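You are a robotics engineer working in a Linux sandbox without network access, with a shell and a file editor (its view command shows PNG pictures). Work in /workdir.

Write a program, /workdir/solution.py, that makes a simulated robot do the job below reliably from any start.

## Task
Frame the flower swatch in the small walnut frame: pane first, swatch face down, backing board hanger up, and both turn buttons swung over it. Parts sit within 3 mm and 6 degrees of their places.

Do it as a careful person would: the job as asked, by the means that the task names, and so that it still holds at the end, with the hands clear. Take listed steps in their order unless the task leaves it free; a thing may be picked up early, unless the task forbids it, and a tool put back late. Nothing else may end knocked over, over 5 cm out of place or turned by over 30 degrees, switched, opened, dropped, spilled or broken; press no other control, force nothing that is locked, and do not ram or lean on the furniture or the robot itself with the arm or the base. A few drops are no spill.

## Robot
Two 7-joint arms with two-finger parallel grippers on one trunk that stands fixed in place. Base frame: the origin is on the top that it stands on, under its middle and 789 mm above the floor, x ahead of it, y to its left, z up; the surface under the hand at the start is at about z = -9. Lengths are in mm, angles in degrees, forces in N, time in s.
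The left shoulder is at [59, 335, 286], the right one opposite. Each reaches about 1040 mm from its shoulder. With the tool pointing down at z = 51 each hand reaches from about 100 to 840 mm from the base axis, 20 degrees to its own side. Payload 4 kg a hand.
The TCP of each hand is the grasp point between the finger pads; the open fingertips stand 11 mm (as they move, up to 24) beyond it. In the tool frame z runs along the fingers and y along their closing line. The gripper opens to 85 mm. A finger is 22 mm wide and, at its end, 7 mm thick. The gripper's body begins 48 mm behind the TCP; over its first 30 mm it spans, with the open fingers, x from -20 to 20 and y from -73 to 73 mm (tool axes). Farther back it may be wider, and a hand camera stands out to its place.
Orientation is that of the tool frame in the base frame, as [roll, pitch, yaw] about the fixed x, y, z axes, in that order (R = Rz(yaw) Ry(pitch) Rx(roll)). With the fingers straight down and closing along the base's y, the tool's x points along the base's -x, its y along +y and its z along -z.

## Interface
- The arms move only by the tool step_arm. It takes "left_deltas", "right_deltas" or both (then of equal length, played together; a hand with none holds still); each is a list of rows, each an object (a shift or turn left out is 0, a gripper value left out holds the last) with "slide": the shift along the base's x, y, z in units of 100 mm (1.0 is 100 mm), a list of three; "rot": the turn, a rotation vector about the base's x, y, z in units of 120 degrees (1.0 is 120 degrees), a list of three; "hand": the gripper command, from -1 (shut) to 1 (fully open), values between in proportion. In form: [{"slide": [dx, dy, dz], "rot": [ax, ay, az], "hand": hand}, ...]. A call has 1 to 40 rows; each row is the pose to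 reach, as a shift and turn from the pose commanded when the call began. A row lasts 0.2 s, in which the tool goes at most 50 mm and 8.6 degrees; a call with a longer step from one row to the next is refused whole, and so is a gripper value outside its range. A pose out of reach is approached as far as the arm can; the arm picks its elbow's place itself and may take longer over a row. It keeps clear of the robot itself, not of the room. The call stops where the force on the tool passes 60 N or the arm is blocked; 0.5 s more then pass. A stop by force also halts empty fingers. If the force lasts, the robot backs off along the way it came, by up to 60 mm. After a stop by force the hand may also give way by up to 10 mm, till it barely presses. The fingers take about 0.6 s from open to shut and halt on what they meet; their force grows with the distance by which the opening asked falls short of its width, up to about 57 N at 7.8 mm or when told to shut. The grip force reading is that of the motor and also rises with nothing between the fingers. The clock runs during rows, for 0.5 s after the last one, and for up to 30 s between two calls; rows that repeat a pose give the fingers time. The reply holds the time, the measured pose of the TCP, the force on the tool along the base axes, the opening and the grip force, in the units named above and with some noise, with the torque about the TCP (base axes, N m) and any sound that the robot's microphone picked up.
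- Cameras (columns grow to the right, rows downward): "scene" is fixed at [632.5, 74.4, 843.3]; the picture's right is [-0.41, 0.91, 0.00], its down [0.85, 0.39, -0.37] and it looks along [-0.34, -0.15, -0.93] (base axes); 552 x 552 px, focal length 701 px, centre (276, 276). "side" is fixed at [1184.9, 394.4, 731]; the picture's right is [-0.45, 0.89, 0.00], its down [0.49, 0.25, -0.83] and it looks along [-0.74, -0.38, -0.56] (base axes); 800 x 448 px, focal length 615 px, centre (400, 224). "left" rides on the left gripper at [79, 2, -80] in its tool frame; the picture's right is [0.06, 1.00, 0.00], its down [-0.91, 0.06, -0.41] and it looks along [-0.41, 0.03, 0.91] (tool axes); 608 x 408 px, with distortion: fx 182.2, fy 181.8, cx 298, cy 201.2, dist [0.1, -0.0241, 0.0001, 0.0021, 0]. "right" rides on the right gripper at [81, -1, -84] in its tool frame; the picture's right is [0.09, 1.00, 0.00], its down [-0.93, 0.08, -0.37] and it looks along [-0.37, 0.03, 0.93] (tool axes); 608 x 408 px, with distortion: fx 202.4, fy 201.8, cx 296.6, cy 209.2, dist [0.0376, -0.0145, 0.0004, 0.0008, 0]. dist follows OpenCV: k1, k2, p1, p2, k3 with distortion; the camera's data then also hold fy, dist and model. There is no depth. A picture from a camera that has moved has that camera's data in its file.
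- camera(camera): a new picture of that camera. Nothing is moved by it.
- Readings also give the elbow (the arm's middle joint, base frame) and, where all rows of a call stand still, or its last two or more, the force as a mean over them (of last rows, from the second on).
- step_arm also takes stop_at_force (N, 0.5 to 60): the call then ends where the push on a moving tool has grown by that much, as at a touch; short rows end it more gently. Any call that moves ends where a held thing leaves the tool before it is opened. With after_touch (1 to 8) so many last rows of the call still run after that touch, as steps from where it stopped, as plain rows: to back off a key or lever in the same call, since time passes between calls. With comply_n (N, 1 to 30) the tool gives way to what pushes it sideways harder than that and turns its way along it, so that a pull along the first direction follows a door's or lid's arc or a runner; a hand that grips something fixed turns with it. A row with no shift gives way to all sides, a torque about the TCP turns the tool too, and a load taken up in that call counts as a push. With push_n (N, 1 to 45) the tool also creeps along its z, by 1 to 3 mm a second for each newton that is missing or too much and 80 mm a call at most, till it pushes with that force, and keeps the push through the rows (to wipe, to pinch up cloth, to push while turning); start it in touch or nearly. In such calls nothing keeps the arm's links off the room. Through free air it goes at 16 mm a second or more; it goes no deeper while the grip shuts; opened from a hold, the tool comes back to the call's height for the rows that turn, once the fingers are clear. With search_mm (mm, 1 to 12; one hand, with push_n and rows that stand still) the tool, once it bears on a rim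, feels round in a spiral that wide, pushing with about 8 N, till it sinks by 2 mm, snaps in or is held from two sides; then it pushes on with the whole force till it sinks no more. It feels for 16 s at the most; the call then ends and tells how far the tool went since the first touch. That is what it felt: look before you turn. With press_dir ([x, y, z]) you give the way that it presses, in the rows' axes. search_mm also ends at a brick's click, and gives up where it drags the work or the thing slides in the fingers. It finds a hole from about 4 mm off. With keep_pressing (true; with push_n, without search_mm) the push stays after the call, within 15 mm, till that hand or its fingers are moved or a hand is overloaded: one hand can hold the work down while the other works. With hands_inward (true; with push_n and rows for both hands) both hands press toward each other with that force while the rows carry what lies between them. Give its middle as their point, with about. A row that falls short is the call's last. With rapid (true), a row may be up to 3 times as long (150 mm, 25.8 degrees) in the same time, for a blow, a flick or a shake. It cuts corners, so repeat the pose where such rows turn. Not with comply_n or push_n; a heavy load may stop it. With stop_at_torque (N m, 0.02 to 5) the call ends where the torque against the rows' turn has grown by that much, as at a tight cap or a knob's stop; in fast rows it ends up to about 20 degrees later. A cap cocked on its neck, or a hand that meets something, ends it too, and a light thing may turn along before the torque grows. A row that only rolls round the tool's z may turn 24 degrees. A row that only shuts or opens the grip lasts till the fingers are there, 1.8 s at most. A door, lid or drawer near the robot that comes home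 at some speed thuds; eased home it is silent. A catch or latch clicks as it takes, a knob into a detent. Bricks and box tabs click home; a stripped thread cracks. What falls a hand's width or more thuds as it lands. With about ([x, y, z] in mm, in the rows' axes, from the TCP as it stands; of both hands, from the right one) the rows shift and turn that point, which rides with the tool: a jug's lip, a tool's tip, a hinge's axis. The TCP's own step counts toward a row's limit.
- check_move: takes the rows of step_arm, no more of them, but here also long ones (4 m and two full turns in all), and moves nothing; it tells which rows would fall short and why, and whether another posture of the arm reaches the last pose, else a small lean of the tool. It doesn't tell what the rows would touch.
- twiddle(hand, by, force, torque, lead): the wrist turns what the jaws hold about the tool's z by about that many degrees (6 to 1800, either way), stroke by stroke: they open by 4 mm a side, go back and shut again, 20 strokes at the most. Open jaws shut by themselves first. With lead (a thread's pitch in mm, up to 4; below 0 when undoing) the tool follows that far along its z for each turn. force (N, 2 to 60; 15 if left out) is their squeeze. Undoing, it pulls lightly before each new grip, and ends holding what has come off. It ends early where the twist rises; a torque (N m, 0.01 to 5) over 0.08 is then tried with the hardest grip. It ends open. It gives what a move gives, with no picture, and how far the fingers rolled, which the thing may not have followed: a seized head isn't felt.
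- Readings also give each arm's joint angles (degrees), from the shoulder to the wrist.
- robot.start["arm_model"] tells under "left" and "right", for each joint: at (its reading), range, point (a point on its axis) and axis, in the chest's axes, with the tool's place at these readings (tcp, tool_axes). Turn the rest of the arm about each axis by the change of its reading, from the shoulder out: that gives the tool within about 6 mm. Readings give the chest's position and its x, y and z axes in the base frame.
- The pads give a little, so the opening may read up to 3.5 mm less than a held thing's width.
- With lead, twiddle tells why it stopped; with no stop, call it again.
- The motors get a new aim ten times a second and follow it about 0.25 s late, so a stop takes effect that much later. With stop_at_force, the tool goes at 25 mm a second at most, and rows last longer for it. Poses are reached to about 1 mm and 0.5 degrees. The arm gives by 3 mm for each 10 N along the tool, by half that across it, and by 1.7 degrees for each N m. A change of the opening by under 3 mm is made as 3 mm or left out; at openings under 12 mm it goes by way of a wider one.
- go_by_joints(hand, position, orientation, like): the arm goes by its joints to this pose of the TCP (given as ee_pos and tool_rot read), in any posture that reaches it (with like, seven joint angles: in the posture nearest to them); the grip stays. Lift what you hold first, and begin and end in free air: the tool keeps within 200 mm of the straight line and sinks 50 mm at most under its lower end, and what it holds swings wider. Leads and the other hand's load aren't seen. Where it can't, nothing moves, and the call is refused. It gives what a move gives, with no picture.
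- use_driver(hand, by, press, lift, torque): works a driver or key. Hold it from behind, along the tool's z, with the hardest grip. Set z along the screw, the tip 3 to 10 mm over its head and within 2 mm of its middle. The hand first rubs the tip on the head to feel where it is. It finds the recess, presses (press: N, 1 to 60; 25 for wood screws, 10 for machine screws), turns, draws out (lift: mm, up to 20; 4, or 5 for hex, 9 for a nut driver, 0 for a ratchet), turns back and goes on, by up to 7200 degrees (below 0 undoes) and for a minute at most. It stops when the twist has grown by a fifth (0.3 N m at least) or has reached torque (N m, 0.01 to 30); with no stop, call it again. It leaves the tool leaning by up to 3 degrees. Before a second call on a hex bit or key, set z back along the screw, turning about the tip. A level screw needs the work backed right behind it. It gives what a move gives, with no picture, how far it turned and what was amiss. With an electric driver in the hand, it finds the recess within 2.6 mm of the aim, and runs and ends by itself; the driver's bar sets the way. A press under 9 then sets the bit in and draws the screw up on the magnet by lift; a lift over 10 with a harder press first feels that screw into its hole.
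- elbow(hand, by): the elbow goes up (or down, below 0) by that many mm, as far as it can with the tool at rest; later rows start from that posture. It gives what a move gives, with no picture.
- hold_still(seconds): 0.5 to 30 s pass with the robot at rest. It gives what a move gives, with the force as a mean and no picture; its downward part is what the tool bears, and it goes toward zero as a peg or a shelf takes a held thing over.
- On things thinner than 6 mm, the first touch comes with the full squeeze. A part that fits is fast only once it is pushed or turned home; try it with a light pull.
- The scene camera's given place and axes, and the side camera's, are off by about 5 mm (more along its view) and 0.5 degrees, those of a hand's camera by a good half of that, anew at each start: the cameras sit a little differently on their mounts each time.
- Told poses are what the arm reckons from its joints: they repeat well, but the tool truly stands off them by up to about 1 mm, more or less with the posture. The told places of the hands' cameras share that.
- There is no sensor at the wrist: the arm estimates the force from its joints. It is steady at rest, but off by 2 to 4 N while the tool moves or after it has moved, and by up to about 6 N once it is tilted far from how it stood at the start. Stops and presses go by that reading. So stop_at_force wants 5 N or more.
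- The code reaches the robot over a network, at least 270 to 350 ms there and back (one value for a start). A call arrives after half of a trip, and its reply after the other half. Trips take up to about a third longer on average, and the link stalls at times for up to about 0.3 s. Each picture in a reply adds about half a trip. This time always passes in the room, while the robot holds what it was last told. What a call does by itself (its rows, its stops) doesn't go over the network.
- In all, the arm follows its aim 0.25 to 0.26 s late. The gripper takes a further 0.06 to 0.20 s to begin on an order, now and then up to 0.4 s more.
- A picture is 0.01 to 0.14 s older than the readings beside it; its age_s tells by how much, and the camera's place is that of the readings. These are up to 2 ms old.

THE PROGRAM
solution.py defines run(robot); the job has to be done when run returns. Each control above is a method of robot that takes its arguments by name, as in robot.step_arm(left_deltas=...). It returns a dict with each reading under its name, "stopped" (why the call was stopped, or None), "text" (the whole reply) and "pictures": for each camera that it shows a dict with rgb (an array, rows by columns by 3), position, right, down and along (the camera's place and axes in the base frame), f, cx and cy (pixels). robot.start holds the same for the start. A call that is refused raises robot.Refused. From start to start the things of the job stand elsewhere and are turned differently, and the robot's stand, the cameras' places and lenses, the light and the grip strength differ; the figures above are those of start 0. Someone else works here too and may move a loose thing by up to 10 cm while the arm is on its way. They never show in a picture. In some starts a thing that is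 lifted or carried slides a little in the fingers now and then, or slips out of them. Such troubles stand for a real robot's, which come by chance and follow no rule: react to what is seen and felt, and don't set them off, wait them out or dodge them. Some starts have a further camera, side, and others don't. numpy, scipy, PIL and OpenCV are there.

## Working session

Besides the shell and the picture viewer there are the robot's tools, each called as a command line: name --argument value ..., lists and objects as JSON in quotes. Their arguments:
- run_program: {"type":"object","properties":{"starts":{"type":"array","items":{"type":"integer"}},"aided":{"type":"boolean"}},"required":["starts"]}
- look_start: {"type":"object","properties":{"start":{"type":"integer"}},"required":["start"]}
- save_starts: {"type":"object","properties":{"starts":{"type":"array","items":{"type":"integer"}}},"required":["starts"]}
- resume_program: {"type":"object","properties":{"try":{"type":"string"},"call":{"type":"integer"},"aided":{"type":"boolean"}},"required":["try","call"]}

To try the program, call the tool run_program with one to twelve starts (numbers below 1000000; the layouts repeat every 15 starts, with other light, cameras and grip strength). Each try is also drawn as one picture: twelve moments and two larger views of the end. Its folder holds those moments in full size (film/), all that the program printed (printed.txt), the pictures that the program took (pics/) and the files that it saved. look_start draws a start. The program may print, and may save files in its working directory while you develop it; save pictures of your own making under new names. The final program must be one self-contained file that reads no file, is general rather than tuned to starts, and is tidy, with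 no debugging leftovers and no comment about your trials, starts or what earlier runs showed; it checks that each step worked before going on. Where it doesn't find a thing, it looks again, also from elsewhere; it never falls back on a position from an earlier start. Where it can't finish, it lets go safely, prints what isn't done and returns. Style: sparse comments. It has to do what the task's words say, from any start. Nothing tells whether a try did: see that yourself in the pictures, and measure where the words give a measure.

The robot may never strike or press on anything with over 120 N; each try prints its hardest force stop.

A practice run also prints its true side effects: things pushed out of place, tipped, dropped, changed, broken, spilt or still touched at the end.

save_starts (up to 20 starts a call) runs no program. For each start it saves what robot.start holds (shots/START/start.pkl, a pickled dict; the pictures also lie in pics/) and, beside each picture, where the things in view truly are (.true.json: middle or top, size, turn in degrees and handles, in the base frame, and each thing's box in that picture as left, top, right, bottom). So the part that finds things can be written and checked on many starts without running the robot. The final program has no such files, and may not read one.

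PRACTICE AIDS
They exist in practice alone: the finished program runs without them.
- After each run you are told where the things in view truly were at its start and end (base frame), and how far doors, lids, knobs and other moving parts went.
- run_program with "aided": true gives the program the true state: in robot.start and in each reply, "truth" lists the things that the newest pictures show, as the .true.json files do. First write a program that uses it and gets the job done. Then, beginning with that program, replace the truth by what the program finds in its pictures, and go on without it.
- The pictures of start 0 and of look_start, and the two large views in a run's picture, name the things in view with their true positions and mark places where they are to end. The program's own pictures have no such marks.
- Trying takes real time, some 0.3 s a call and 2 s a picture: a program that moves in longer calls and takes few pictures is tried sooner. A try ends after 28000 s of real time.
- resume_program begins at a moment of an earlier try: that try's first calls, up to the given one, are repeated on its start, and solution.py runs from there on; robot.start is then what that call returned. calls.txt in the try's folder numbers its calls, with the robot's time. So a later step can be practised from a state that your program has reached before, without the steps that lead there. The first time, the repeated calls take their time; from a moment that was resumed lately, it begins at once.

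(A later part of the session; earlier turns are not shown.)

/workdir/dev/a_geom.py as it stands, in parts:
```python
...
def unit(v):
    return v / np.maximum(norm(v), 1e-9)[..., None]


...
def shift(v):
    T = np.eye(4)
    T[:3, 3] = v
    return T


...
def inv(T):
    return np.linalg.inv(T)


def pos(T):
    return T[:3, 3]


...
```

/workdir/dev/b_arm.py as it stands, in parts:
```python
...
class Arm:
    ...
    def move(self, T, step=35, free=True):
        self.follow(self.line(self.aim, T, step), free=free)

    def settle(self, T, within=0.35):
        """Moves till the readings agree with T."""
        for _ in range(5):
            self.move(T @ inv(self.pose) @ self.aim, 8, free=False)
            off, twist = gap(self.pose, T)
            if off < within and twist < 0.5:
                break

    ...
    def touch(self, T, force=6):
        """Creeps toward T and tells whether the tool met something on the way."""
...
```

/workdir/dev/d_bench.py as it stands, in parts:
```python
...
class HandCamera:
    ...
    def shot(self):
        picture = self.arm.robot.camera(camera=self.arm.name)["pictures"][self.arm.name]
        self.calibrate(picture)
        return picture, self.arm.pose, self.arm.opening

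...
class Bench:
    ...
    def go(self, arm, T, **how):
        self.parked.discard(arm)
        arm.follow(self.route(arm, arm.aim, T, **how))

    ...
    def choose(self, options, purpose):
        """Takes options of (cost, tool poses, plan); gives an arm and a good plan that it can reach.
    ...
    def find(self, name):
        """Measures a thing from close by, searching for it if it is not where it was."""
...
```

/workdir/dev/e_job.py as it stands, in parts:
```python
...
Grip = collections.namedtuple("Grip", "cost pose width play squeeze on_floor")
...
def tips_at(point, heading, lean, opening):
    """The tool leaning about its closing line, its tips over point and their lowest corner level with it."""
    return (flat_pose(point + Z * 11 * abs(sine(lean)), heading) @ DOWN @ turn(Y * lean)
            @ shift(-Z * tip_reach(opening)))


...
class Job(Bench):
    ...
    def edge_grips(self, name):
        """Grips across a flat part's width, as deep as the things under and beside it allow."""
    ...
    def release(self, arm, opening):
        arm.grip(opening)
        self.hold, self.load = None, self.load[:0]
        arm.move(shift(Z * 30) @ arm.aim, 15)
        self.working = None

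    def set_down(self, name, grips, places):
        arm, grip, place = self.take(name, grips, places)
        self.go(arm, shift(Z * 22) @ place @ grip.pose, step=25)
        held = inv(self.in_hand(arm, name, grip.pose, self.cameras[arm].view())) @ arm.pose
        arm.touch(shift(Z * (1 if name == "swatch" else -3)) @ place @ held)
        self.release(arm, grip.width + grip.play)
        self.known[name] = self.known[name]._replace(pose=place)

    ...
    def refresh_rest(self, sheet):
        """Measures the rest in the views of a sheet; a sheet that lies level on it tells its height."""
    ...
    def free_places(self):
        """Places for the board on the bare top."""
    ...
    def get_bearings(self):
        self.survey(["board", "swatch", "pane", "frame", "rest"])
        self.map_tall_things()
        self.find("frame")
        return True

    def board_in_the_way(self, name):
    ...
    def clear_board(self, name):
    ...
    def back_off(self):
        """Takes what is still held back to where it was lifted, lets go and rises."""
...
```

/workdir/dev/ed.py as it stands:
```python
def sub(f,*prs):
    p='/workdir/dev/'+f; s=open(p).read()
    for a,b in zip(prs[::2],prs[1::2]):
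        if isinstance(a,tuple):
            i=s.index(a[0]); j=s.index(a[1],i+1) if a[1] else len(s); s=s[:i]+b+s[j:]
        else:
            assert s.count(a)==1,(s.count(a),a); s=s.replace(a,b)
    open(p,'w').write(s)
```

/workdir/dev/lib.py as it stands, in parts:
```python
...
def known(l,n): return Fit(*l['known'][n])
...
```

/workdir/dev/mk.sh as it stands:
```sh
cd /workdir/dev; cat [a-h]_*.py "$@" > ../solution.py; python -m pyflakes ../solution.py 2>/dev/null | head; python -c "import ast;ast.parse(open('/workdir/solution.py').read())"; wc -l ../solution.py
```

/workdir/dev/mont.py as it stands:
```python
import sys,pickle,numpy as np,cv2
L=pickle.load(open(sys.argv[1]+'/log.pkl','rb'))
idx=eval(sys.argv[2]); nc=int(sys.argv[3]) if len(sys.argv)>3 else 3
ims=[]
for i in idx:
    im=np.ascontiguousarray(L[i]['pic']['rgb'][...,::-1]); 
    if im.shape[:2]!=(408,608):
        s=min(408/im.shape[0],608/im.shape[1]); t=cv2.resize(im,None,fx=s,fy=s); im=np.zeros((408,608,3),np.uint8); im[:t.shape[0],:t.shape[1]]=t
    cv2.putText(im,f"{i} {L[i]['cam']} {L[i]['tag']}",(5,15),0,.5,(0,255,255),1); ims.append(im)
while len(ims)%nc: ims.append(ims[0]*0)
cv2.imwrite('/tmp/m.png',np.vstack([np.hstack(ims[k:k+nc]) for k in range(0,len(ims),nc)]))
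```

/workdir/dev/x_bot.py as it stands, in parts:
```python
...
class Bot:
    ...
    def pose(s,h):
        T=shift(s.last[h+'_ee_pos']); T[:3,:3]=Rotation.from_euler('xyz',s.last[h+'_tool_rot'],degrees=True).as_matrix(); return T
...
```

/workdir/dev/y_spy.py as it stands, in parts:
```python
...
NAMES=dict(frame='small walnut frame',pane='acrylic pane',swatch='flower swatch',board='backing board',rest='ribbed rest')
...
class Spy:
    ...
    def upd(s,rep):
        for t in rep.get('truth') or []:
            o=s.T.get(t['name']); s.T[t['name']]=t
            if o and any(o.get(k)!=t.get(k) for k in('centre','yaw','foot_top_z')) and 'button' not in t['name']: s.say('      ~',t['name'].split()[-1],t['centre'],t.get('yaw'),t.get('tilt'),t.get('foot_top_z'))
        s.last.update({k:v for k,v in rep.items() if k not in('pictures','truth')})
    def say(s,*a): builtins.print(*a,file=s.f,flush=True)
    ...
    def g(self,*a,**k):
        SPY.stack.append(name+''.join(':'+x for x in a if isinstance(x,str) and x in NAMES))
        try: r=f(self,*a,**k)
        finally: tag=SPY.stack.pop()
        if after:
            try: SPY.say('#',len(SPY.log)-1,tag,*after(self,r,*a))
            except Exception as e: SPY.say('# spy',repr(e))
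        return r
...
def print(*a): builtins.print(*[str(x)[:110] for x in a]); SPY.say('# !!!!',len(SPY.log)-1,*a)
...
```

```bash
cd /workdir/dev && cat > z_floor.py <<'E'
def take2(self,name,lift,sq):
    part=self.known[name].pose; grips=self.edge_grips(name)
    arm,grip=self.choose([(g.cost+self.dice.random()*3,[part@g.pose],g) for g in grips],'take')
    T,up=part@grip.pose,Z
    arm.grip(grip.width+grip.play); self.go(arm,shift(up*15)@T); arm.move(shift(up*6)@T,10); self.working=arm
    arm.touch(shift(-up*7)@T); z0=pos(arm.pose)[2]; T=shift(up*lift)@arm.aim
    if lift>1.5: arm.settle(T,.25)
    elif lift: arm.move(T,free=False)
    z1=pos(arm.pose)[2]
    shut=grip.width-sq; arm.grip(max(grip.width+2,shut+3.2)); arm.grip(shut,shut); o=(round(grip.width-arm.opening,1),arm.squeeze); z2=pos(arm.pose)[2]; b=SPY.T[NAMES[name]]['centre'][2]
    arm.move(shift(Z*12)@T,6); arm.move(shift(Z*12+X*15)@T,15); arm.move(shift(Z*12)@T,15); self.cameras[arm].shot()
    ok=SPY.T[NAMES[name]]['centre'][2]-b
    SPY.say('# RES',name,lift,sq,'dz',round(z1-z0,1),round(z2-z0,1),o,arm.squeeze,'UP',ok)
    arm.move(shift(Z*2)@T,6); self.release(arm,grip.width+8)
def variant(j):
    def run():
        j.get_bearings()
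        if j.board_in_the_way('pane') or j.board_in_the_way('swatch'): j.clear_board('pane')
        name='pane' if int(j.robot.start['pictures']['scene']['rgb'].sum())%3 else 'swatch'
        j.find(name); j.refresh_rest(j.known[name].pose); j.sheet_squeeze=1.0
        j.set_down(name,j.edge_grips(name),j.free_places())
        for k in range(16):
            lift=(0,.6,1.1,1.7)[k%4]
            try: j.pair=None; j.find(name); take2(j,name,lift,4 if name=='pane' else 1.0)
            except Trouble as t: SPY.say('# RES',name,lift,str(t)[:50]); j.back_off()
    j.run=run
E
sh mk.sh y_spy.py z_floor.py
```

```text
1633 ../solution.py
```

run_program --starts '[0,1,2,3,5,7]' --aided true

```text
start 0: the program ran to its end; ended at 736 s after 425 calls; force stops 0; side effects: none; picture: runs/024_start0/film.png
truly, at the start (base frame, mm): small walnut frame middle [413.0, 30.0, -2.0], turned -134.0 degrees; acrylic pane middle [581.0, -33.0, 7.0], turned -33.0 degrees; flower swatch middle [440.0, -157.0, 8.0], turned 131.0 degrees; backing board middle [582.0, -38.0, 15.0], turned 75.0 degrees; left turn button middle [443.0, 75.0, 9.0], turned to 0.0 degrees (shut 90.0, open 0.0); pen pot middle [278.0, -240.0, 40.0], turned 163.0 degrees; small canvas middle [277.0, 166.0, 0.0], turned 48.0 degrees; teal dotted cotton middle [277.0, 167.0, -9.0], its own corners [[287.0, -27.0, -9.0], [469.0, 173.0, -9.0], [269.0, 357.0, -9.0], [87.0, 157.0, -8.0]], 100% lying open; ribbed rest middle [508.0, -98.0, -1.0], turned 41.0 degrees; right turn button middle [384.0, -14.0, 9.0], turned to 0.0 degrees (shut 90.0, open 0.0); sponge middle [188.0, 390.0, 7.0]
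truly, at the end (base frame, mm): small walnut frame middle [413.0, 30.0, -2.0], turned -134.0 degrees; acrylic pane middle [581.0, -33.0, 7.0], turned -33.0 degrees; flower swatch middle [103.0, -94.0, -7.0], turned 125.0 degrees; backing board middle [318.0, -95.0, -2.0], turned 75.0 degrees; pen pot middle [278.0, -240.0, 40.0], turned 163.0 degrees; right turn button middle [384.0, -14.0, 9.0], turned to 0.0 degrees (shut 90.0, open 0.0); small canvas middle [277.0, 166.0, 0.0], turned 48.0 degrees; teal dotted cotton middle [277.0, 167.0, -9.0], its own corners [[287.0, -27.0, -9.0], [469.0, 173.0, -9.0], [269.0, 357.0, -9.0], [87.0, 157.0, -8.0]], 100% lying open; left turn button middle [443.0, 75.0, 9.0], turned to 0.0 degrees (shut 90.0, open 0.0); large canvas middle [-291.0, -178.0, -1.0], turned 44.0 degrees; ribbed rest middle [508.0, -98.0, -1.0], turned 41.0 degrees; black lace paper middle [-291.0, -176.0, -5.0], its own corners [[-281.0, -382.0, 8.0], [-82.0, -174.0, 13.0], [-287.0, 38.0, -9.0], [-494.0, -162.0, 10.0]], 88% lying open; staple gun middle [-308.0, -276.0, 64.0], turned 48.0 degrees
truly, parts that move: left turn button turns from 90 (shut) to 0 (open) degrees: 0 at the start, 0 to 0 on the way, 0 at the end; right turn button turns from 90 (shut) to 0 (open) degrees: 0 at the start, 0 to 0 on the way, 0 at the end; staple gun lever turns from 0 (shut) to 27 (open) degrees: -0 at the start, -0 to -0 on the way, -0 at the end

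start 1: the program ran to its end; ended at 665 s after 376 calls; force stops 0; side effects: none; picture: runs/024_start1/film.png
truly, at the start (base frame, mm): small walnut frame middle [399.0, -21.0, 1.0], turned -127.0 degrees; acrylic pane middle [553.0, -7.0, 11.0], turned -25.0 degrees; flower swatch middle [456.0, -144.0, 12.0], turned 146.0 degrees; backing board middle [345.0, 71.0, 2.0], turned 46.0 degrees; left turn button middle [423.0, 28.0, 13.0], turned to 0.0 degrees (shut 90.0, open 0.0); ribbed rest middle [502.0, -76.0, 2.0], turned 56.0 degrees; right turn button middle [375.0, -70.0, 13.0], turned to 0.0 degrees (shut 90.0, open 0.0); pen pot middle [285.0, -262.0, 44.0], turned -125.0 degrees; small canvas middle [259.0, 178.0, 3.0], turned 52.0 degrees; teal dotted cotton middle [259.0, 179.0, -5.0], its own corners [[283.0, -14.0, -5.0], [449.0, 199.0, -5.0], [237.0, 368.0, -5.0], [70.0, 155.0, -5.0]], 100% lying open
truly, at the end (base frame, mm): small walnut frame middle [399.0, -21.0, 1.0], turned -127.0 degrees; acrylic pane middle [258.0, -132.0, -4.0], turned 3.0 degrees; flower swatch middle [456.0, -144.0, 12.0], turned 146.0 degrees; backing board middle [345.0, 71.0, 2.0], turned 46.0 degrees; right turn button middle [375.0, -70.0, 13.0], turned to 0.0 degrees (shut 90.0, open 0.0); pen pot middle [285.0, -262.0, 44.0], turned -125.0 degrees; left turn button middle [423.0, 28.0, 13.0], turned to 0.0 degrees (shut 90.0, open 0.0); ribbed rest middle [502.0, -76.0, 2.0], turned 56.0 degrees; small canvas middle [259.0, 178.0, 3.0], turned 52.0 degrees; teal dotted cotton middle [259.0, 179.0, -5.0], its own corners [[283.0, -14.0, -5.0], [449.0, 199.0, -5.0], [237.0, 368.0, -5.0], [70.0, 155.0, -5.0]], 100% lying open
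truly, parts that move: left turn button turns from 90 (shut) to 0 (open) degrees: 0 at the start, 0 to 0 on the way, 0 at the end; right turn button turns from 90 (shut) to 0 (open) degrees: 0 at the start, 0 to 0 on the way, 0 at the end

start 2: the program ran to its end; ended at 748 s after 403 calls; force stops 0; side effects: none; picture: runs/024_start2/film.png
truly, at the start (base frame, mm): small walnut frame middle [385.0, -15.0, 7.0], turned 39.0 degrees; acrylic pane middle [494.0, -95.0, 18.0], turned -48.0 degrees; flower swatch middle [341.0, -183.0, 19.0], turned 120.0 degrees; backing board middle [358.0, -21.0, 22.0], turned -19.0 degrees; ribbed rest middle [419.0, -137.0, 9.0], turned 30.0 degrees; right turn button middle [421.0, 27.0, 19.0], turned to 0.0 degrees (shut 90.0, open 0.0); left turn button middle [350.0, -57.0, 19.0], turned to 0.0 degrees (shut 90.0, open 0.0); small canvas middle [202.0, 159.0, 8.0], turned 34.0 degrees; teal dotted cotton middle [203.0, 160.0, 0.0], its own corners [[165.0, -31.0, 0.0], [390.0, 120.0, 0.0], [240.0, 346.0, 0.0], [15.0, 195.0, 1.0]], 100% lying open
truly, at the end (base frame, mm): small walnut frame middle [385.0, -15.0, 7.0], turned 39.0 degrees; acrylic pane middle [192.0, -223.0, 1.0], turned -21.0 degrees; flower swatch middle [342.0, -183.0, 19.0], turned 120.0 degrees; backing board middle [240.0, -82.0, 7.0], turned -19.0 degrees; left turn button middle [350.0, -57.0, 19.0], turned to 0.0 degrees (shut 90.0, open 0.0); ribbed rest middle [419.0, -138.0, 9.0], turned 30.0 degrees; right turn button middle [421.0, 27.0, 19.0], turned to 0.0 degrees (shut 90.0, open 0.0); small canvas middle [202.0, 159.0, 8.0], turned 34.0 degrees; teal dotted cotton middle [203.0, 160.0, 0.0],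 its own corners [[165.0, -31.0, 0.0], [390.0, 120.0, 0.0], [240.0, 346.0, 0.0], [15.0, 195.0, 1.0]], 100% lying open
truly, parts that move: right turn button turns from 90 (shut) to 0 (open) degrees: 0 at the start, 0 to 0 on the way, 0 at the end; left turn button turns from 90 (shut) to 0 (open) degrees: 0 at the start, 0 to 0 on the way, 0 at the end

start 3: the program ran to its end; ended at 760 s after 397 calls; force stops 1, the hardest at 60 N; side effects: none; picture: runs/024_start3/film.png
truly, at the start (base frame, mm): small walnut frame middle [286.0, -50.0, 5.0], turned 63.0 degrees; acrylic pane middle [530.0, -29.0, 14.0], turned 127.0 degrees; flower swatch middle [377.0, -141.0, 15.0], turned 127.0 degrees; backing board middle [492.0, 18.0, 16.0], turned 37.0 degrees; ribbed rest middle [452.0, -84.0, 6.0], turned 37.0 degrees; pen pot middle [230.0, -286.0, 47.0], turned -75.0 degrees; left turn button middle [271.0, -103.0, 17.0], turned to 0.0 degrees (shut 90.0, open 0.0); right turn button middle [301.0, 4.0, 17.0], turned to 0.0 degrees (shut 90.0, open 0.0); small canvas middle [215.0, 177.0, 6.0], turned 46.0 degrees; teal dotted cotton middle [215.0, 178.0, -2.0], its own corners [[218.0, -16.0, -2.0], [406.0, 178.0, -2.0], [212.0, 368.0, -2.0], [24.0, 174.0, -1.0]], 100% lying open
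truly, at the end (base frame, mm): small walnut frame middle [286.0, -50.0, 5.0], turned 63.0 degrees; acrylic pane middle [188.0, -200.0, -1.0], turned 173.0 degrees; flower swatch middle [377.0, -141.0, 15.0], turned 127.0 degrees; backing board middle [397.0, 51.0, 5.0], turned 37.0 degrees; pen pot middle [230.0, -286.0, 47.0], turned -75.0 degrees; left turn button middle [271.0, -103.0, 17.0], turned to 0.0 degrees (shut 90.0, open 0.0); right turn button middle [301.0, 4.0, 17.0], turned to 0.0 degrees (shut 90.0, open 0.0); ribbed rest middle [452.0, -84.0, 6.0], turned 37.0 degrees; small canvas middle [215.0, 177.0, 6.0], turned 46.0 degrees; teal dotted cotton middle [215.0, 178.0, -2.0], its own corners [[218.0, -16.0, -2.0], [406.0, 178.0, -2.0], [212.0, 368.0, -2.0], [24.0, 174.0, -1.0]], 100% lying open
truly, parts that move: left turn button turns from 90 (shut) to 0 (open) degrees: 0 at the start, 0 to 0 on the way, 0 at the end; right turn button turns from 90 (shut) to 0 (open) degrees: 0 at the start, 0 to 0 on the way, 0 at the end

start 5: the program ran to its end; ended at 693 s after 386 calls; force stops 0; side effects: none; picture: runs/024_start5/film.png
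truly, at the start (base frame, mm): small walnut frame middle [359.0, -95.0, 6.0], turned 39.0 degrees; acrylic pane middle [496.0, -143.0, 15.0], turned 132.0 degrees; flower swatch middle [346.0, -237.0, 15.0], turned 122.0 degrees; backing board middle [420.0, -222.0, 22.0], turned -150.0 degrees; right turn button middle [394.0, -52.0, 18.0], turned to 0.0 degrees (shut 90.0, open 0.0); pen pot middle [248.0, -332.0, 48.0], turned 59.0 degrees; ribbed rest middle [424.0, -189.0, 6.0], turned 32.0 degrees; left turn button middle [323.0, -137.0, 18.0], turned to 0.0 degrees (shut 90.0, open 0.0); small canvas middle [255.0, 106.0, 8.0], turned 37.0 degrees; teal dotted cotton middle [255.0, 107.0, -1.0], its own corners [[228.0, -85.0, -1.0], [444.0, 77.0, -1.0], [282.0, 295.0, -1.0], [66.0, 133.0, 0.0]], 100% lying open
truly, at the end (base frame, mm): small walnut frame middle [359.0, -95.0, 6.0], turned 39.0 degrees; acrylic pane middle [206.0, -222.0, 0.0], turned 162.0 degrees; flower swatch middle [346.0, -237.0, 15.0], turned 122.0 degrees; backing board middle [420.0, -222.0, 22.0], turned -150.0 degrees; pen pot middle [248.0, -332.0, 48.0], turned 59.0 degrees; left turn button middle [323.0, -137.0, 18.0], turned to 0.0 degrees (shut 90.0, open 0.0); ribbed rest middle [424.0, -189.0, 6.0], turned 32.0 degrees; right turn button middle [394.0, -52.0, 18.0], turned to 0.0 degrees (shut 90.0, open 0.0); small canvas middle [255.0, 106.0, 8.0], turned 37.0 degrees; teal dotted cotton middle [255.0, 107.0, -1.0], its own corners [[228.0, -85.0, -1.0], [444.0, 77.0, -1.0], [282.0, 295.0, -1.0], [66.0, 133.0, 0.0]], 100% lying open
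truly, parts that move: right turn button turns from 90 (shut) to 0 (open) degrees: 0 at the start, 0 to 0 on the way, 0 at the end; left turn button turns from 90 (shut) to 0 (open) degrees: 0 at the start, 0 to 0 on the way, 0 at the end

start 7: the program ran to its end; ended at 740 s after 412 calls; force stops 0; side effects: none; picture: runs/024_start7/film.png
truly, at the start (base frame, mm): small walnut frame middle [424.0, 17.0, 3.0], turned -105.0 degrees; acrylic pane middle [603.0, 111.0, 12.0], turned -28.0 degrees; flower swatch middle [525.0, -36.0, 13.0], turned 153.0 degrees; backing board middle [554.0, 124.0, 18.0], turned 139.0 degrees; right turn button middle [420.0, -36.0, 14.0], turned to 0.0 degrees (shut 90.0, open 0.0); left turn button middle [428.0, 69.0, 14.0], turned to 0.0 degrees (shut 90.0, open 0.0); ribbed rest middle [562.0, 37.0, 4.0], turned 63.0 degrees; small canvas middle [251.0, 196.0, 5.0], turned 61.0 degrees; teal dotted cotton middle [251.0, 197.0, -3.0], its own corners [[304.0, 10.0, -3.0], [436.0, 245.0, -3.0], [201.0, 380.0, -3.0], [68.0, 144.0, -3.0]], 100% lying open
truly, at the end (base frame, mm): small walnut frame middle [424.0, 17.0, 3.0], turned -105.0 degrees; acrylic pane middle [603.0, 111.0, 12.0], turned -28.0 degrees; flower swatch middle [246.0, -54.0, -2.0], turned 139.0 degrees; backing board middle [356.0, -116.0, 3.0], turned 138.0 degrees; right turn button middle [420.0, -36.0, 14.0], turned to 0.0 degrees (shut 90.0, open 0.0); left turn button middle [428.0, 69.0, 14.0], turned to 0.0 degrees (shut 90.0, open 0.0); small canvas middle [251.0, 196.0, 5.0], turned 61.0 degrees; teal dotted cotton middle [251.0, 197.0, -3.0], its own corners [[304.0, 10.0, -3.0], [436.0, 245.0, -3.0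], [201.0, 380.0, -3.0], [68.0, 144.0, -3.0]], 100% lying open; ribbed rest middle [562.0, 37.0, 4.0], turned 63.0 degrees; sponge middle [116.0, 447.0, 13.0]
truly, parts that move: right turn button turns from 90 (shut) to 0 (open) degrees: 0 at the start, 0 to 0 on the way, 0 at the end; left turn button turns from 90 (shut) to 0 (open) degrees: 0 at the start, 0 to 0 on the way, 0 at the end
```

```bash
cd /workdir/runs && for d in 024*; do grep '^# RES' $d/trace.txt | cut -c7- | sed "s/$/ ${d##*t}/; s/np.float64//"; done | sort -s -k1,1 -k2,2n | cut -c1-80; grep -n -B6 -A3 -E 'passe|60 N|over 60' 024_start3/trace.txt | cut -c1-220 | head -30
```

```text
pane 0 stopped in row 3 (left hand): the held thing left  1
pane 0 4 dz 0.0 1.4 ((0.3), 22.6) 22.2 UP 10.0 1
pane 0 4 dz 0.0 1.4 ((0.3), 21.0) 20.5 UP 10.0 1
pane 0 stopped in row 1 (left hand): the held thing left  1
pane 0 4 dz 0.0 1.4 ((0.7), 20.4) 19.3 UP 11.0 2
pane 0 stopped in row 4 (left hand): the held thing left  2
pane 0 4 dz 0.0 1.7 ((-0.0), 19.1) 19.0 UP 10.0 2
pane 0 4 dz 0.0 2.1 ((3.5), 0.7) 0.0 UP 0.0 2
pane 0 stopped in row 3 (left hand): the held thing left  3
pane 0 stopped in row 3 (left hand): the held thing left  3
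pane 0 4 dz 0.0 1.3 ((-0.0), 17.3) 17.7 UP 11.0 3
pane 0 4 dz 0.0 2.1 ((4.1), 0.3) 0.0 UP 0.0 3
pane 0 stopped in row 3 (left hand): the held thing left  5
pane 0 4 dz 0.0 1.5 ((0.3), 29.6) 29.3 UP 5.0 5
pane 0 4 dz 0.0 1.7 ((0.3), 26.0) 25.9 UP 10.0 5
pane 0 4 dz 0.0 1.6 ((0.3), 24.7) 24.8 UP 10.0 5
pane 0.6 4 dz 0.1 1.9 ((0.7), 20.9) 20.3 UP 11.0 1
pane 0.6 4 dz 0.0 1.4 ((0.7), 20.3) 20.6 UP 11.0 1
pane 0.6 stopped in row 3 (left hand): the held thing left  1
pane 0.6 4 dz 0.1 1.8 ((0.3), 22.5) 22.7 UP 10.0 1
pane 0.6 4 dz 0.3 1.9 ((0.7), 19.5) 18.9 UP 11.0 2
pane 0.6 stopped in row 3 (left hand): the held thing left  2
pane 0.6 4 dz 0.1 2.2 ((3.5), 0.9) 0.0 UP 0.0 2
pane 0.6 4 dz 0.1 1.2 ((0.7), 19.1) 18.8 UP 11.0 2
pane 0.6 4 dz 0.0 1.5 ((-0.4), 19.0) 18.7 UP 11.0 3
pane 0.6 stopped in row 2 (left hand): the force on the too 3
pane 0.6 4 dz 0.1 1.5 ((-0.0), 19.8) 18.8 UP 11.0 3
pane 0.6 stopped in row 3 (left hand): the held thing left  3
pane 0.6 4 dz 0.0 1.6 ((0.3), 24.4) 24.4 UP 11.0 5
pane 0.6 4 dz 0.0 1.9 ((3.5), 0.5) 0.2 UP 0.0 5
pane 0.6 4 dz 0.0 2.6 ((5.4), 0.9) 0.1 UP 0.0 5
pane 0.6 stopped in row 3 (left hand): the held thing left  5
pane 1.1 4 dz 0.8 1.6 ((0.3), 22.8) 22.5 UP 11.0 1
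pane 1.1 4 dz 0.9 1.6 ((0.3), 21.6) 21.7 UP 11.0 1
pane 1.1 4 dz 1.3 2.8 ((3.9), 0.8) 0.0 UP 0.0 1
pane 1.1 4 dz 1.3 2.7 ((3.9), 0.5) 0.2 UP 0.0 1
pane 1.1 4 dz 0.8 2.6 ((3.8), 0.0) 0.1 UP 0.0 2
pane 1.1 4 dz 1.0 1.9 ((0.7), 19.3) 19.6 UP 11.0 2
pane 1.1 4 dz 1.0 2.7 ((3.8), 0.8) 0.1 UP 0.0 2
pane 1.1 4 dz 1.1 2.8 ((3.8), 0.6) 0.0 UP 0.0 2
pane 1.1 4 dz 1.1 1.6 ((-0.0), 18.9) 18.4 UP 11.0 3
pane 1.1 4 dz 0.9 1.7 ((4.1), 1.0) 0.1 UP 0.0 3
pane 1.1 4 dz 1.6 2.8 ((4.1), 0.2) 0.1 UP 0.0 3
pane 1.1 4 dz 0.8 1.9 ((3.7), 0.0) 0.2 UP 0.0 3
pane 1.1 4 dz 0.9 2.1 ((3.8), 0.4) 0.0 UP 0.0 5
pane 1.1 4 dz 1.2 2.4 ((3.5), 0.2) 0.0 UP 0.0 5
pane 1.1 4 dz 1.2 2.7 ((3.5), 0.6) 0.1 UP 0.0 5
pane 1.1 4 dz 1.0 1.8 ((0.3), 24.5) 24.9 UP 11.0 5
pane 1.7 4 dz 1.6 2.5 ((3.9), 0.9) 0.1 UP 0.0 1
pane 1.7 4 dz 1.6 2.7 ((3.9), 0.1) 0.1 UP 0.0 1
pane 1.7 4 dz 2.4 2.8 ((4.2), 0.4) 0.0 UP 0.0 1
pane 1.7 4 dz 2.1 3.0 ((3.9), 1.1) 0.1 UP 0.0 1
pane 1.7 4 dz 2.0 2.4 ((3.8), 0.2) 0.1 UP 0.0 2
pane 1.7 4 dz 2.2 3.1 ((3.8), 0.5) 0.1 UP 0.0 2
pane 1.7 4 dz 2.4 3.4 ((4.9), 2.4) 0.1 UP 0.0 2
pane 1.7 4 dz 1.2 2.3 ((3.8), 0.1) 0.0 UP 0.0 2
pane 1.7 4 dz 1.2 2.6 ((4.1), 0.7) 0.0 UP 0.0 3
pane 1.7 4 dz 1.1 3.0 ((4.1), 0.0) 0.0 UP 0.0 3
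pane 1.7 4 dz 1.3 2.7 ((5.6), 1.0) 0.1 UP 0.0 3
pane 1.7 4 dz 2.5 2.5 ((3.7), 0.0) 0.0 UP 0.0 3
pane 1.7 4 dz 1.7 2.2 ((3.8), 0.8) 0.1 UP 0.0 5
pane 1.7 4 dz 1.2 2.5 ((3.5), 0.5) 0.0 UP 0.0 5
pane 1.7 4 dz 1.9 2.8 ((4.1), 0.4) 0.1 UP 0.0 5
pane 1.7 4 dz 2.4 2.6 ((3.5), 0.4) 0.0 UP 0.0 5
swatch 0 1.0 dz 0.0 1.6 ((0.9), 2.5) 2.5 UP 10.0 0
swatch 0 1.0 dz 0.0 1.3 ((-0.4), 3.3) 1.3 UP 11.0 0
swatch 0 1.0 dz 0.0 1.1 ((-0.4), 2.9) 1.2 UP 11.0 0
swatch 0 1.0 dz 0.0 1.1 ((-0.4), 2.6) 0.9 UP 12.0 0
swatch 0 1.0 dz 0.0 1.1 ((0.7), 2.8) 1.0 UP 11.0 7
swatch 0 1.0 dz 0.0 1.2 ((0.3), 3.3) 1.1 UP 11.0 7
swatch 0 1.0 dz 0.0 1.2 ((0.7), 3.3) 0.6 UP 11.0 7
swatch 0 1.0 dz 0.0 1.3 ((0.7), 2.5) 1.0 UP 11.0 7
swatch 0.6 1.0 dz 0.0 1.4 ((0.5), 1.7) 1.1 UP 11.0 0
swatch 0.6 1.0 dz -0.2 1.0 ((0.2), 1.4) 0.8 UP 12.0 0
swatch 0.6 1.0 dz 0.0 1.3 ((0.2), 3.1) 1.3 UP 11.0 0
swatch 0.6 1.0 dz 0.0 1.3 ((0.2), 2.0) 0.9 UP 11.0 0
swatch 0.6 1.0 dz 0.0 1.1 ((0.7), 1.6) 1.4 UP 11.0 7
swatch 0.6 1.0 dz 0.5 1.5 ((0.7), 2.4) 0.8 UP 11.0 7
swatch 0.6 1.0 dz 0.1 1.4 ((0.7), 0.9) 1.4 UP 11.0 7
swatch 0.6 1.0 dz 0.0 1.1 ((0.7), 1.6) 0.6 UP 11.0 7
swatch 1.1 1.0 dz 1.1 1.5 ((0.5), 1.6) 0.9 UP 12.0 0
swatch 1.1 1.0 dz 0.9 1.4 ((0.2), 1.1) 1.1 UP 12.0 0
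swatch 1.1 1.0 dz 1.2 1.6 ((0.2), 2.2) 1.2 UP 11.0 0
swatch 1.1 1.0 dz 1.3 1.7 ((0.2), 1.6) 0.8 UP 11.0 0
swatch 1.1 1.0 dz 1.3 1.6 ((0.7), 1.5) 1.1 UP 11.0 7
swatch 1.1 1.0 dz 1.2 1.5 ((0.7), 1.0) 0.9 UP 11.0 7
swatch 1.1 1.0 dz 1.1 1.4 ((0.7), 1.3) 1.5 UP 12.0 7
swatch 1.1 1.0 dz 1.4 1.8 ((0.7), 1.2) 1.5 UP 12.0 7
swatch 1.7 1.0 dz 1.5 2.3 ((0.5), 0.6) 1.2 UP 11.0 0
swatch 1.7 1.0 dz 1.3 1.5 ((0.5), 1.5) 1.0 UP 13.0 0
swatch 1.7 1.0 dz 1.6 1.6 ((0.5), 1.0) 1.0 UP 12.0 0
swatch 1.7 1.0 dz 1.3 2.3 ((0.5), 1.5) 1.2 UP 12.0 0
swatch 1.7 1.0 dz 1.6 1.6 ((0.7), 0.8) 1.2 UP 12.0 7
swatch 1.7 1.0 dz 1.7 1.8 ((0.7), 0.4) 1.1 UP 12.0 7
swatch 1.7 1.0 dz 1.9 1.9 ((0.7), 1.4) 1.1 UP 12.0 7
swatch 1.7 1.0 dz 2.2 2.1 ((0.7), 1.4) 1.0 UP 12.0 7
232-    l 29 t 353.6 [189.9, -160.8, 35.9] F [-1.4, -0.1, -2.1] o 61.0 0.1 [ 72  50 -29 101  67  53  43]
233-    l 4 t 355.4 [189.7, -160.5, 27.1] F [-1.3, -1.4, -1.0] o 61.0 0.0 [ 72  51 -28 102  68  52  42]
234-    l 8 t 357.8 [189.5, -160.7, 20.2] F [-2.1, -0.6, 2.0] o 61.0 0.1 [ 72  52 -28 102  69  52  41] stopped in row 7 (left hand): the force on the tool changed by as much as was asked; the commanded pose now lies on t
235-    l 2 t 359.0 [189.7, -160.8, 20.3] F [-1.9, -0.9, 1.6] o 61.0 1.0 [ 72  52 -28 102  69  52  41]
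236-    l 2 t 360.5 [189.4, -161.1, 21.4] F [-1.7, -2.6, 1.5] o 56.2 0.0 [ 72  52 -28 102  69  52  41]
237-      ~ pane [188.0, -161.0, -1.0] 173.0 0 [-2.0, 0.0]
238:    l 3 t 361.9 [189.8, -160.0, 22.9] F [-2.0, 0.3, 0.4] o 50.3 0.1 [ 72  51 -28 102  68  52  41] stopped in row 2 (left hand): the force on the tool passed its limit at 60 N (the readings are from after the stop); t
239-      ~ pane [188.0, -165.0, -1.0] 173.0 0 [-2.0, 0.0]
240-# RES pane 0.6 stopped in row 2 (left hand): the force on the too
241-   back_off l 2 t 363.4 [189.2, -160.4, 22.7] F [-2.1, 0.2, -0.4] o 62.5 0.0 [ 72  51 -28 102  68  52  41]
```

```bash
cd /workdir/dev && python - <<'E'
from ed import sub
sub('z_floor.py','def take2(self,name,lift,sq):','def take2(self,name,lean,lift,sq):',
'grips=self.edge_grips(name)\n','grips=[Grip(0,tips_at(X*0,h,lean,self.width)@shift(X*0),self.width,7,sq,True) for h in(0,180)]; grips=[g._replace(pose=shift(unit(g.pose[:3,0]*[1,1,0])*9)@g.pose) for g in grips]\n',
"SPY.say('# RES',name,lift,sq,'dz'","SPY.say('# RES',lean,lift,sq,'dz'",
("        name='pane' if","        j.find(name)"),"        name='pane'\n",
("        for k in range(16)","    j.run=run"),'''        for a in [(25,-1.5,4),(25,0,1.5),(33,0,4),(33,1,4),(40,0,4),(40,1,4),(48,0,4),(48,1,4),(40,0,1.5),(12,-1.5,4)]*3:
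            try: j.pair=None; j.find(name); take2(j,name,*a)
            except Trouble as t: SPY.say('# RES',*a,str(t)[-70:] if 'stopped' not in str(t) else str(t)[28:60]); j.back_off()
''')
E
sh mk.sh y_spy.py z_floor.py; cat > res.py <<'E'
import sys,glob,re,collections
R=collections.defaultdict(list)
for f in sorted(glob.glob(f'/workdir/runs/{sys.argv[1]}*/trace.txt')):
    for l in open(f):
        if l.startswith('# RES'):
            w=l.split(); m=re.search(r'dz (\S+) (\S+) .* (\S+) UP (\S+)',l)
            R[tuple(w[2:5])].append((f'+{m[2]}/{float(m[3]):.0f}' if float(m[4])>7 else f'-{m[2]}') if m else 'reach' if 'neither' in l or 'reach' in l else 'left' if 'left' in l else 'force' if 'force' in l else '?')
for k,v in R.items(): print(*k,':',sum(x[0]=='+' for x in v),'/',sum(x!='reach' for x in v),*v)
E
```

```text
1632 ../solution.py
```

run_program --starts '[1,2,5,7]' --aided true

```text
start 1: the program ran to its end; ended at 1156 s after 622 calls; force stops 0; side effects: none; picture: runs/025_start1/film.png
truly, at the start (base frame, mm): small walnut frame middle [399.0, -21.0, 1.0], turned -127.0 degrees; acrylic pane middle [553.0, -7.0, 11.0], turned -25.0 degrees; flower swatch middle [456.0, -144.0, 12.0], turned 146.0 degrees; backing board middle [345.0, 71.0, 2.0], turned 46.0 degrees; left turn button middle [423.0, 28.0, 13.0], turned to 0.0 degrees (shut 90.0, open 0.0); ribbed rest middle [502.0, -76.0, 2.0], turned 56.0 degrees; right turn button middle [375.0, -70.0, 13.0], turned to 0.0 degrees (shut 90.0, open 0.0); pen pot middle [285.0, -262.0, 44.0], turned -125.0 degrees; small canvas middle [259.0, 178.0, 3.0], turned 52.0 degrees; teal dotted cotton middle [259.0, 179.0, -5.0], its own corners [[283.0, -14.0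, -5.0], [449.0, 199.0, -5.0], [237.0, 368.0, -5.0], [70.0, 155.0, -5.0]], 100% lying open
truly, at the end (base frame, mm): small walnut frame middle [389.0, -48.0, 1.0], turned -126.0 degrees; acrylic pane middle [272.0, -158.0, -4.0], turned 5.0 degrees; flower swatch middle [456.0, -144.0, 12.0], turned 146.0 degrees; backing board middle [345.0, 71.0, 2.0], turned 46.0 degrees; pen pot middle [285.0, -262.0, 44.0], turned -125.0 degrees; right turn button middle [366.0, -98.0, 13.0], turned to 0.0 degrees (shut 90.0, open 0.0); left turn button middle [412.0, 1.0, 13.0], turned to 0.0 degrees (shut 90.0, open 0.0); ribbed rest middle [502.0, -76.0, 2.0], turned 56.0 degrees; small canvas middle [259.0, 178.0, 3.0], turned 52.0 degrees; teal dotted cotton middle [259.0, 179.0, -5.0], its own corners [[283.0, -14.0, -5.0], [449.0, 199.0, -5.0], [237.0, 368.0, -5.0], [70.0, 155.0, -5.0]], 100% lying open
truly, parts that move: left turn button turns from 90 (shut) to 0 (open) degrees: 0 at the start, 0 to 0 on the way, 0 at the end; right turn button turns from 90 (shut) to 0 (open) degrees: 0 at the start, 0 to 0 on the way, 0 at the end

start 2: the program ran to its end; ended at 1226 s after 674 calls; force stops 0; side effects: none; picture: runs/025_start2/film.png
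truly, at the start (base frame, mm): small walnut frame middle [385.0, -15.0, 7.0], turned 39.0 degrees; acrylic pane middle [494.0, -95.0, 18.0], turned -48.0 degrees; flower swatch middle [341.0, -183.0, 19.0], turned 120.0 degrees; backing board middle [358.0, -21.0, 22.0], turned -19.0 degrees; ribbed rest middle [419.0, -137.0, 9.0], turned 30.0 degrees; right turn button middle [421.0, 27.0, 19.0], turned to 0.0 degrees (shut 90.0, open 0.0); left turn button middle [350.0, -57.0, 19.0], turned to 0.0 degrees (shut 90.0, open 0.0); small canvas middle [202.0, 159.0, 8.0], turned 34.0 degrees; teal dotted cotton middle [203.0, 160.0, 0.0], its own corners [[165.0, -31.0, 0.0], [390.0, 120.0, 0.0], [240.0, 346.0, 0.0], [15.0, 195.0, 1.0]], 100% lying open
truly, at the end (base frame, mm): small walnut frame middle [385.0, -15.0, 7.0], turned 39.0 degrees; acrylic pane middle [197.0, -230.0, 1.0], turned -25.0 degrees; flower swatch middle [342.0, -183.0, 19.0], turned 120.0 degrees; backing board middle [240.0, -81.0, 7.0], turned -19.0 degrees; left turn button middle [350.0, -58.0, 19.0], turned to 0.0 degrees (shut 90.0, open 0.0); ribbed rest middle [419.0, -138.0, 9.0], turned 30.0 degrees; right turn button middle [421.0, 27.0, 19.0], turned to 0.0 degrees (shut 90.0, open 0.0); small canvas middle [202.0, 159.0, 8.0], turned 34.0 degrees; teal dotted cotton middle [203.0, 160.0, 0.0], its own corners [[165.0, -31.0, 0.0], [390.0, 120.0, 0.0], [240.0, 346.0, 0.0], [15.0, 195.0, 1.0]], 100% lying open
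truly, parts that move: right turn button turns from 90 (shut) to 0 (open) degrees: 0 at the start, 0 to 0 on the way, 0 at the end; left turn button turns from 90 (shut) to 0 (open) degrees: 0 at the start, 0 to 0 on the way, 0 at the end

start 5: the program ran to its end; ended at 1177 s after 642 calls; force stops 2, the hardest at 70 N; side effects: none; picture: runs/025_start5/film.png
truly, at the start (base frame, mm): small walnut frame middle [359.0, -95.0, 6.0], turned 39.0 degrees; acrylic pane middle [496.0, -143.0, 15.0], turned 132.0 degrees; flower swatch middle [346.0, -237.0, 15.0], turned 122.0 degrees; backing board middle [420.0, -222.0, 22.0], turned -150.0 degrees; right turn button middle [394.0, -52.0, 18.0], turned to 0.0 degrees (shut 90.0, open 0.0); pen pot middle [248.0, -332.0, 48.0], turned 59.0 degrees; ribbed rest middle [424.0, -189.0, 6.0], turned 32.0 degrees; left turn button middle [323.0, -137.0, 18.0], turned to 0.0 degrees (shut 90.0, open 0.0); small canvas middle [255.0, 106.0, 8.0], turned 37.0 degrees; teal dotted cotton middle [255.0, 107.0, -1.0], its own corners [[228.0, -85.0, -1.0], [444.0, 77.0, -1.0], [282.0, 295.0, -1.0], [66.0, 133.0, 0.0]], 100% lying open
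truly, at the end (base frame, mm): small walnut frame middle [359.0, -95.0, 6.0], turned 39.0 degrees; acrylic pane middle [219.0, -251.0, 0.0], turned 166.0 degrees; flower swatch middle [346.0, -237.0, 15.0], turned 122.0 degrees; backing board middle [420.0, -222.0, 22.0], turned -150.0 degrees; pen pot middle [251.0, -342.0, 48.0], turned 61.0 degrees; left turn button middle [323.0, -137.0, 18.0], turned to 0.0 degrees (shut 90.0, open 0.0); ribbed rest middle [424.0, -189.0, 6.0], turned 32.0 degrees; right turn button middle [394.0, -52.0, 18.0], turned to 0.0 degrees (shut 90.0, open 0.0); small canvas middle [255.0, 106.0, 8.0], turned 37.0 degrees; teal dotted cotton middle [255.0, 107.0, -1.0], its own corners [[228.0, -85.0, -1.0], [444.0, 77.0, -1.0], [282.0, 295.0, -1.0], [66.0, 133.0, 0.0]], 100% lying open
truly, parts that move: right turn button turns from 90 (shut) to 0 (open) degrees: 0 at the start, 0 to 0 on the way, 0 at the end; left turn button turns from 90 (shut) to 0 (open) degrees: 0 at the start, 0 to 0 on the way, 0 at the end

start 7: the program ran to its end; ended at 139 s after 63 calls; force stops 0; side effects: sf pane is still touched; picture: runs/025_start7/film.png
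truly, at the start (base frame, mm): small walnut frame middle [424.0, 17.0, 3.0], turned -105.0 degrees; acrylic pane middle [603.0, 111.0, 12.0], turned -28.0 degrees; flower swatch middle [525.0, -36.0, 13.0], turned 153.0 degrees; backing board middle [554.0, 124.0, 18.0], turned 139.0 degrees; right turn button middle [420.0, -36.0, 14.0], turned to 0.0 degrees (shut 90.0, open 0.0); left turn button middle [428.0, 69.0, 14.0], turned to 0.0 degrees (shut 90.0, open 0.0); ribbed rest middle [562.0, 37.0, 4.0], turned 63.0 degrees; small canvas middle [251.0, 196.0, 5.0], turned 61.0 degrees; teal dotted cotton middle [251.0, 197.0, -3.0], its own corners [[304.0, 10.0, -3.0], [436.0, 245.0, -3.0], [201.0, 380.0, -3.0], [68.0, 144.0, -3.0]], 100% lying open
truly, at the end (base frame, mm): small walnut frame middle [424.0, 17.0, 3.0], turned -105.0 degrees; acrylic pane middle [282.0, -172.0, 19.0], turned -41.0 degrees; flower swatch middle [525.0, -36.0, 13.0], turned 153.0 degrees; backing board middle [363.0, -111.0, 3.0], turned 138.0 degrees; right turn button middle [420.0, -36.0, 14.0], turned to 0.0 degrees (shut 90.0, open 0.0); left turn button middle [428.0, 69.0, 14.0], turned to 0.0 degrees (shut 90.0, open 0.0); ribbed rest middle [562.0, 37.0, 4.0], turned 63.0 degrees; small canvas middle [251.0, 196.0, 5.0], turned 61.0 degrees; teal dotted cotton middle [251.0, 197.0, -3.0], its own corners [[304.0, 10.0, -3.0], [436.0, 245.0, -3.0], [201.0, 380.0, -3.0], [68.0, 144.0, -3.0]], 100% lying open
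truly, parts that move: right turn button turns from 90 (shut) to 0 (open) degrees: 0 at the start, 0 to 0 on the way, 0 at the end; left turn button turns from 90 (shut) to 0 (open) degrees: 0 at the start, 0 to 0 on the way, 0 at the end
28, in run
    j.set_down(name,j.edge_grips(name),j.free_places())
    ~~~~~~~~~~^^^^^^^^^^^^^^^^^^^^^^^^^^^^^^^^^^^^^^^^^
  File "solution.py", line 1575, in g
    try: r=f(self,*a,**k)
           ~^^^^^^^^^^^^^
  File "solution.py", line 1066, in set_down
    held = inv(self.in_hand(arm, name, grip.pose, self.cameras[arm].view())) @ arm.pose
               ~~~~~~~~~~~~^^^^^^^^^^^^^^^^^^^^^^^^^^^^^^^^^^^^^^^^^^^^^^^^
  File "solution.py", line 1575, in g
    try: r=f(self,*a,**k)
           ~^^^^^^^^^^^^^
  File "solution.py", line 1074, in in_hand
    raise Trouble(f"the {name} does not sit in the hand as it was taken")
<run_path>.Trouble: the pane does not sit in the hand as it was taken
```

```bash
cd /workdir/dev && python res.py 025
```

```text
25 -1.5 4 : 8 / 9 +1.4/22 +1.6/23 +1.5/20 +1.3/20 +1.7/17 +1.6/18 +1.6/33 left +1.6/25
25 0 1.5 : 5 / 9 left +1.5/18 +1.2/4 +1.4/4 -1.9 -1.6 +1.5/4 +1.5/5 -1.7
33 0 4 : 5 / 9 +1.2/18 +1.2/23 +1.4/22 left left -1.7 +1.8/24 -2.2 +1.6/26
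33 1 4 : 3 / 9 left -2.9 +1.7/23 -2.7 -2.0 +1.7/18 -2.8 +1.8/23 -2.5
40 0 4 : 3 / 9 left +1.6/20 -2.2 -1.8 +1.3/20 left +1.5/26 force left
40 1 4 : 3 / 9 left left left -1.8 left +1.5/19 -2.1 +1.8/17 +1.6/16
48 0 4 : 8 / 9 +1.0/25 +1.1/28 left +1.7/26 +1.3/20 +1.2/19 +0.9/24 +1.3/27 +1.3/37
48 1 4 : 3 / 9 -2.1 -2.4 -2.2 -1.5 +1.4/20 -2.3 -2.5 +1.4/21 +1.7/28
40 0 1.5 : 6 / 9 +0.9/5 +1.1/6 +1.0/4 -1.5 +1.2/5 +1.4/5 -1.2 -1.4 +1.2/8
12 -1.5 4 : 5 / 9 left left +1.5/21 left +1.5/18 +1.6/17 +1.7/19 +1.8/21 force
```

```bash
cd /workdir/dev && python - <<'E'
from ed import sub
sub('z_floor.py',("        for a in [","            try:"),'''        for a in [(25,-1.8,4),(25,-3,4),(-25,-1.8,4),(25,-1.8,2),(25,-3,2)]*4:
''','*[1,1,0])*9)','*[1,1,0])*9*np.sign(lean))',
"        j.set_down(name,j.edge_grips(name),j.free_places())","        j.in_hand=lambda arm,n,held,v: arm.pose@inv(held); j.set_down(name,j.edge_grips(name),j.free_places())")
E
sh mk.sh y_spy.py z_floor.py; tail -12 ../runs/025_start7/trace.txt | cut -c1-130; python mont.py ../runs/025_start7 '[-2,-1]' 2
```

```text
1632 ../solution.py
   take:pane l 5 t 124.2 [603.2, 110.2, 36.8] F [-0.5, -0.6, 4.2] o 61.9 0.1 [ 29  54  15  74 -15  54  17]
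   take:pane l 7 t 126.5 [603.4, 110.4, 25.1] F [-0.4, 0.1, 2.8] o 61.9 0.2 [ 29  55  14  74 -15  53  17]
   take:pane l 2 t 127.9 [603.4, 110.4, 25.3] F [0.4, -1.5, 0.8] o 54.8 0.0 [ 29  54  14  75 -15  52  17]
   take:pane l 3 t 129.7 [603.4, 110.4, 25.4] F [0.8, -1.8, 1.3] o 52.5 43.7 [ 29  54  14  75 -15  52  17]
      ~ pane [602.0, 111.0, 12.0] -28.0 0 [11.0, 13.0]
   take:pane l 5 t 131.6 [603.4, 109.9, 37.4] F [0.3, -1.1, -0.4] o 52.5 43.7 [ 30  54  16  75 -16  54  18]
      ~ pane [602.0, 110.0, 24.0] -28.0 0 [23.0, 25.0]
# 18 take:pane cost0.0 lean0 floorFalse w52.4 o52.5 sq6.0 [ 0.   0.  -6.5]
   set_down:pane l 28 t 138.1 [282.8, -172.0, 31.6] F [1.5, 0.4, 2.7] o 52.5 43.1 [ 74  50  15  84 -15  48 -13]
      ~ pane [282.0, -172.0, 18.0] -41.0 1 [17.0, 20.0]
   pic 19 left /set_down:pane
# end 138.1
```

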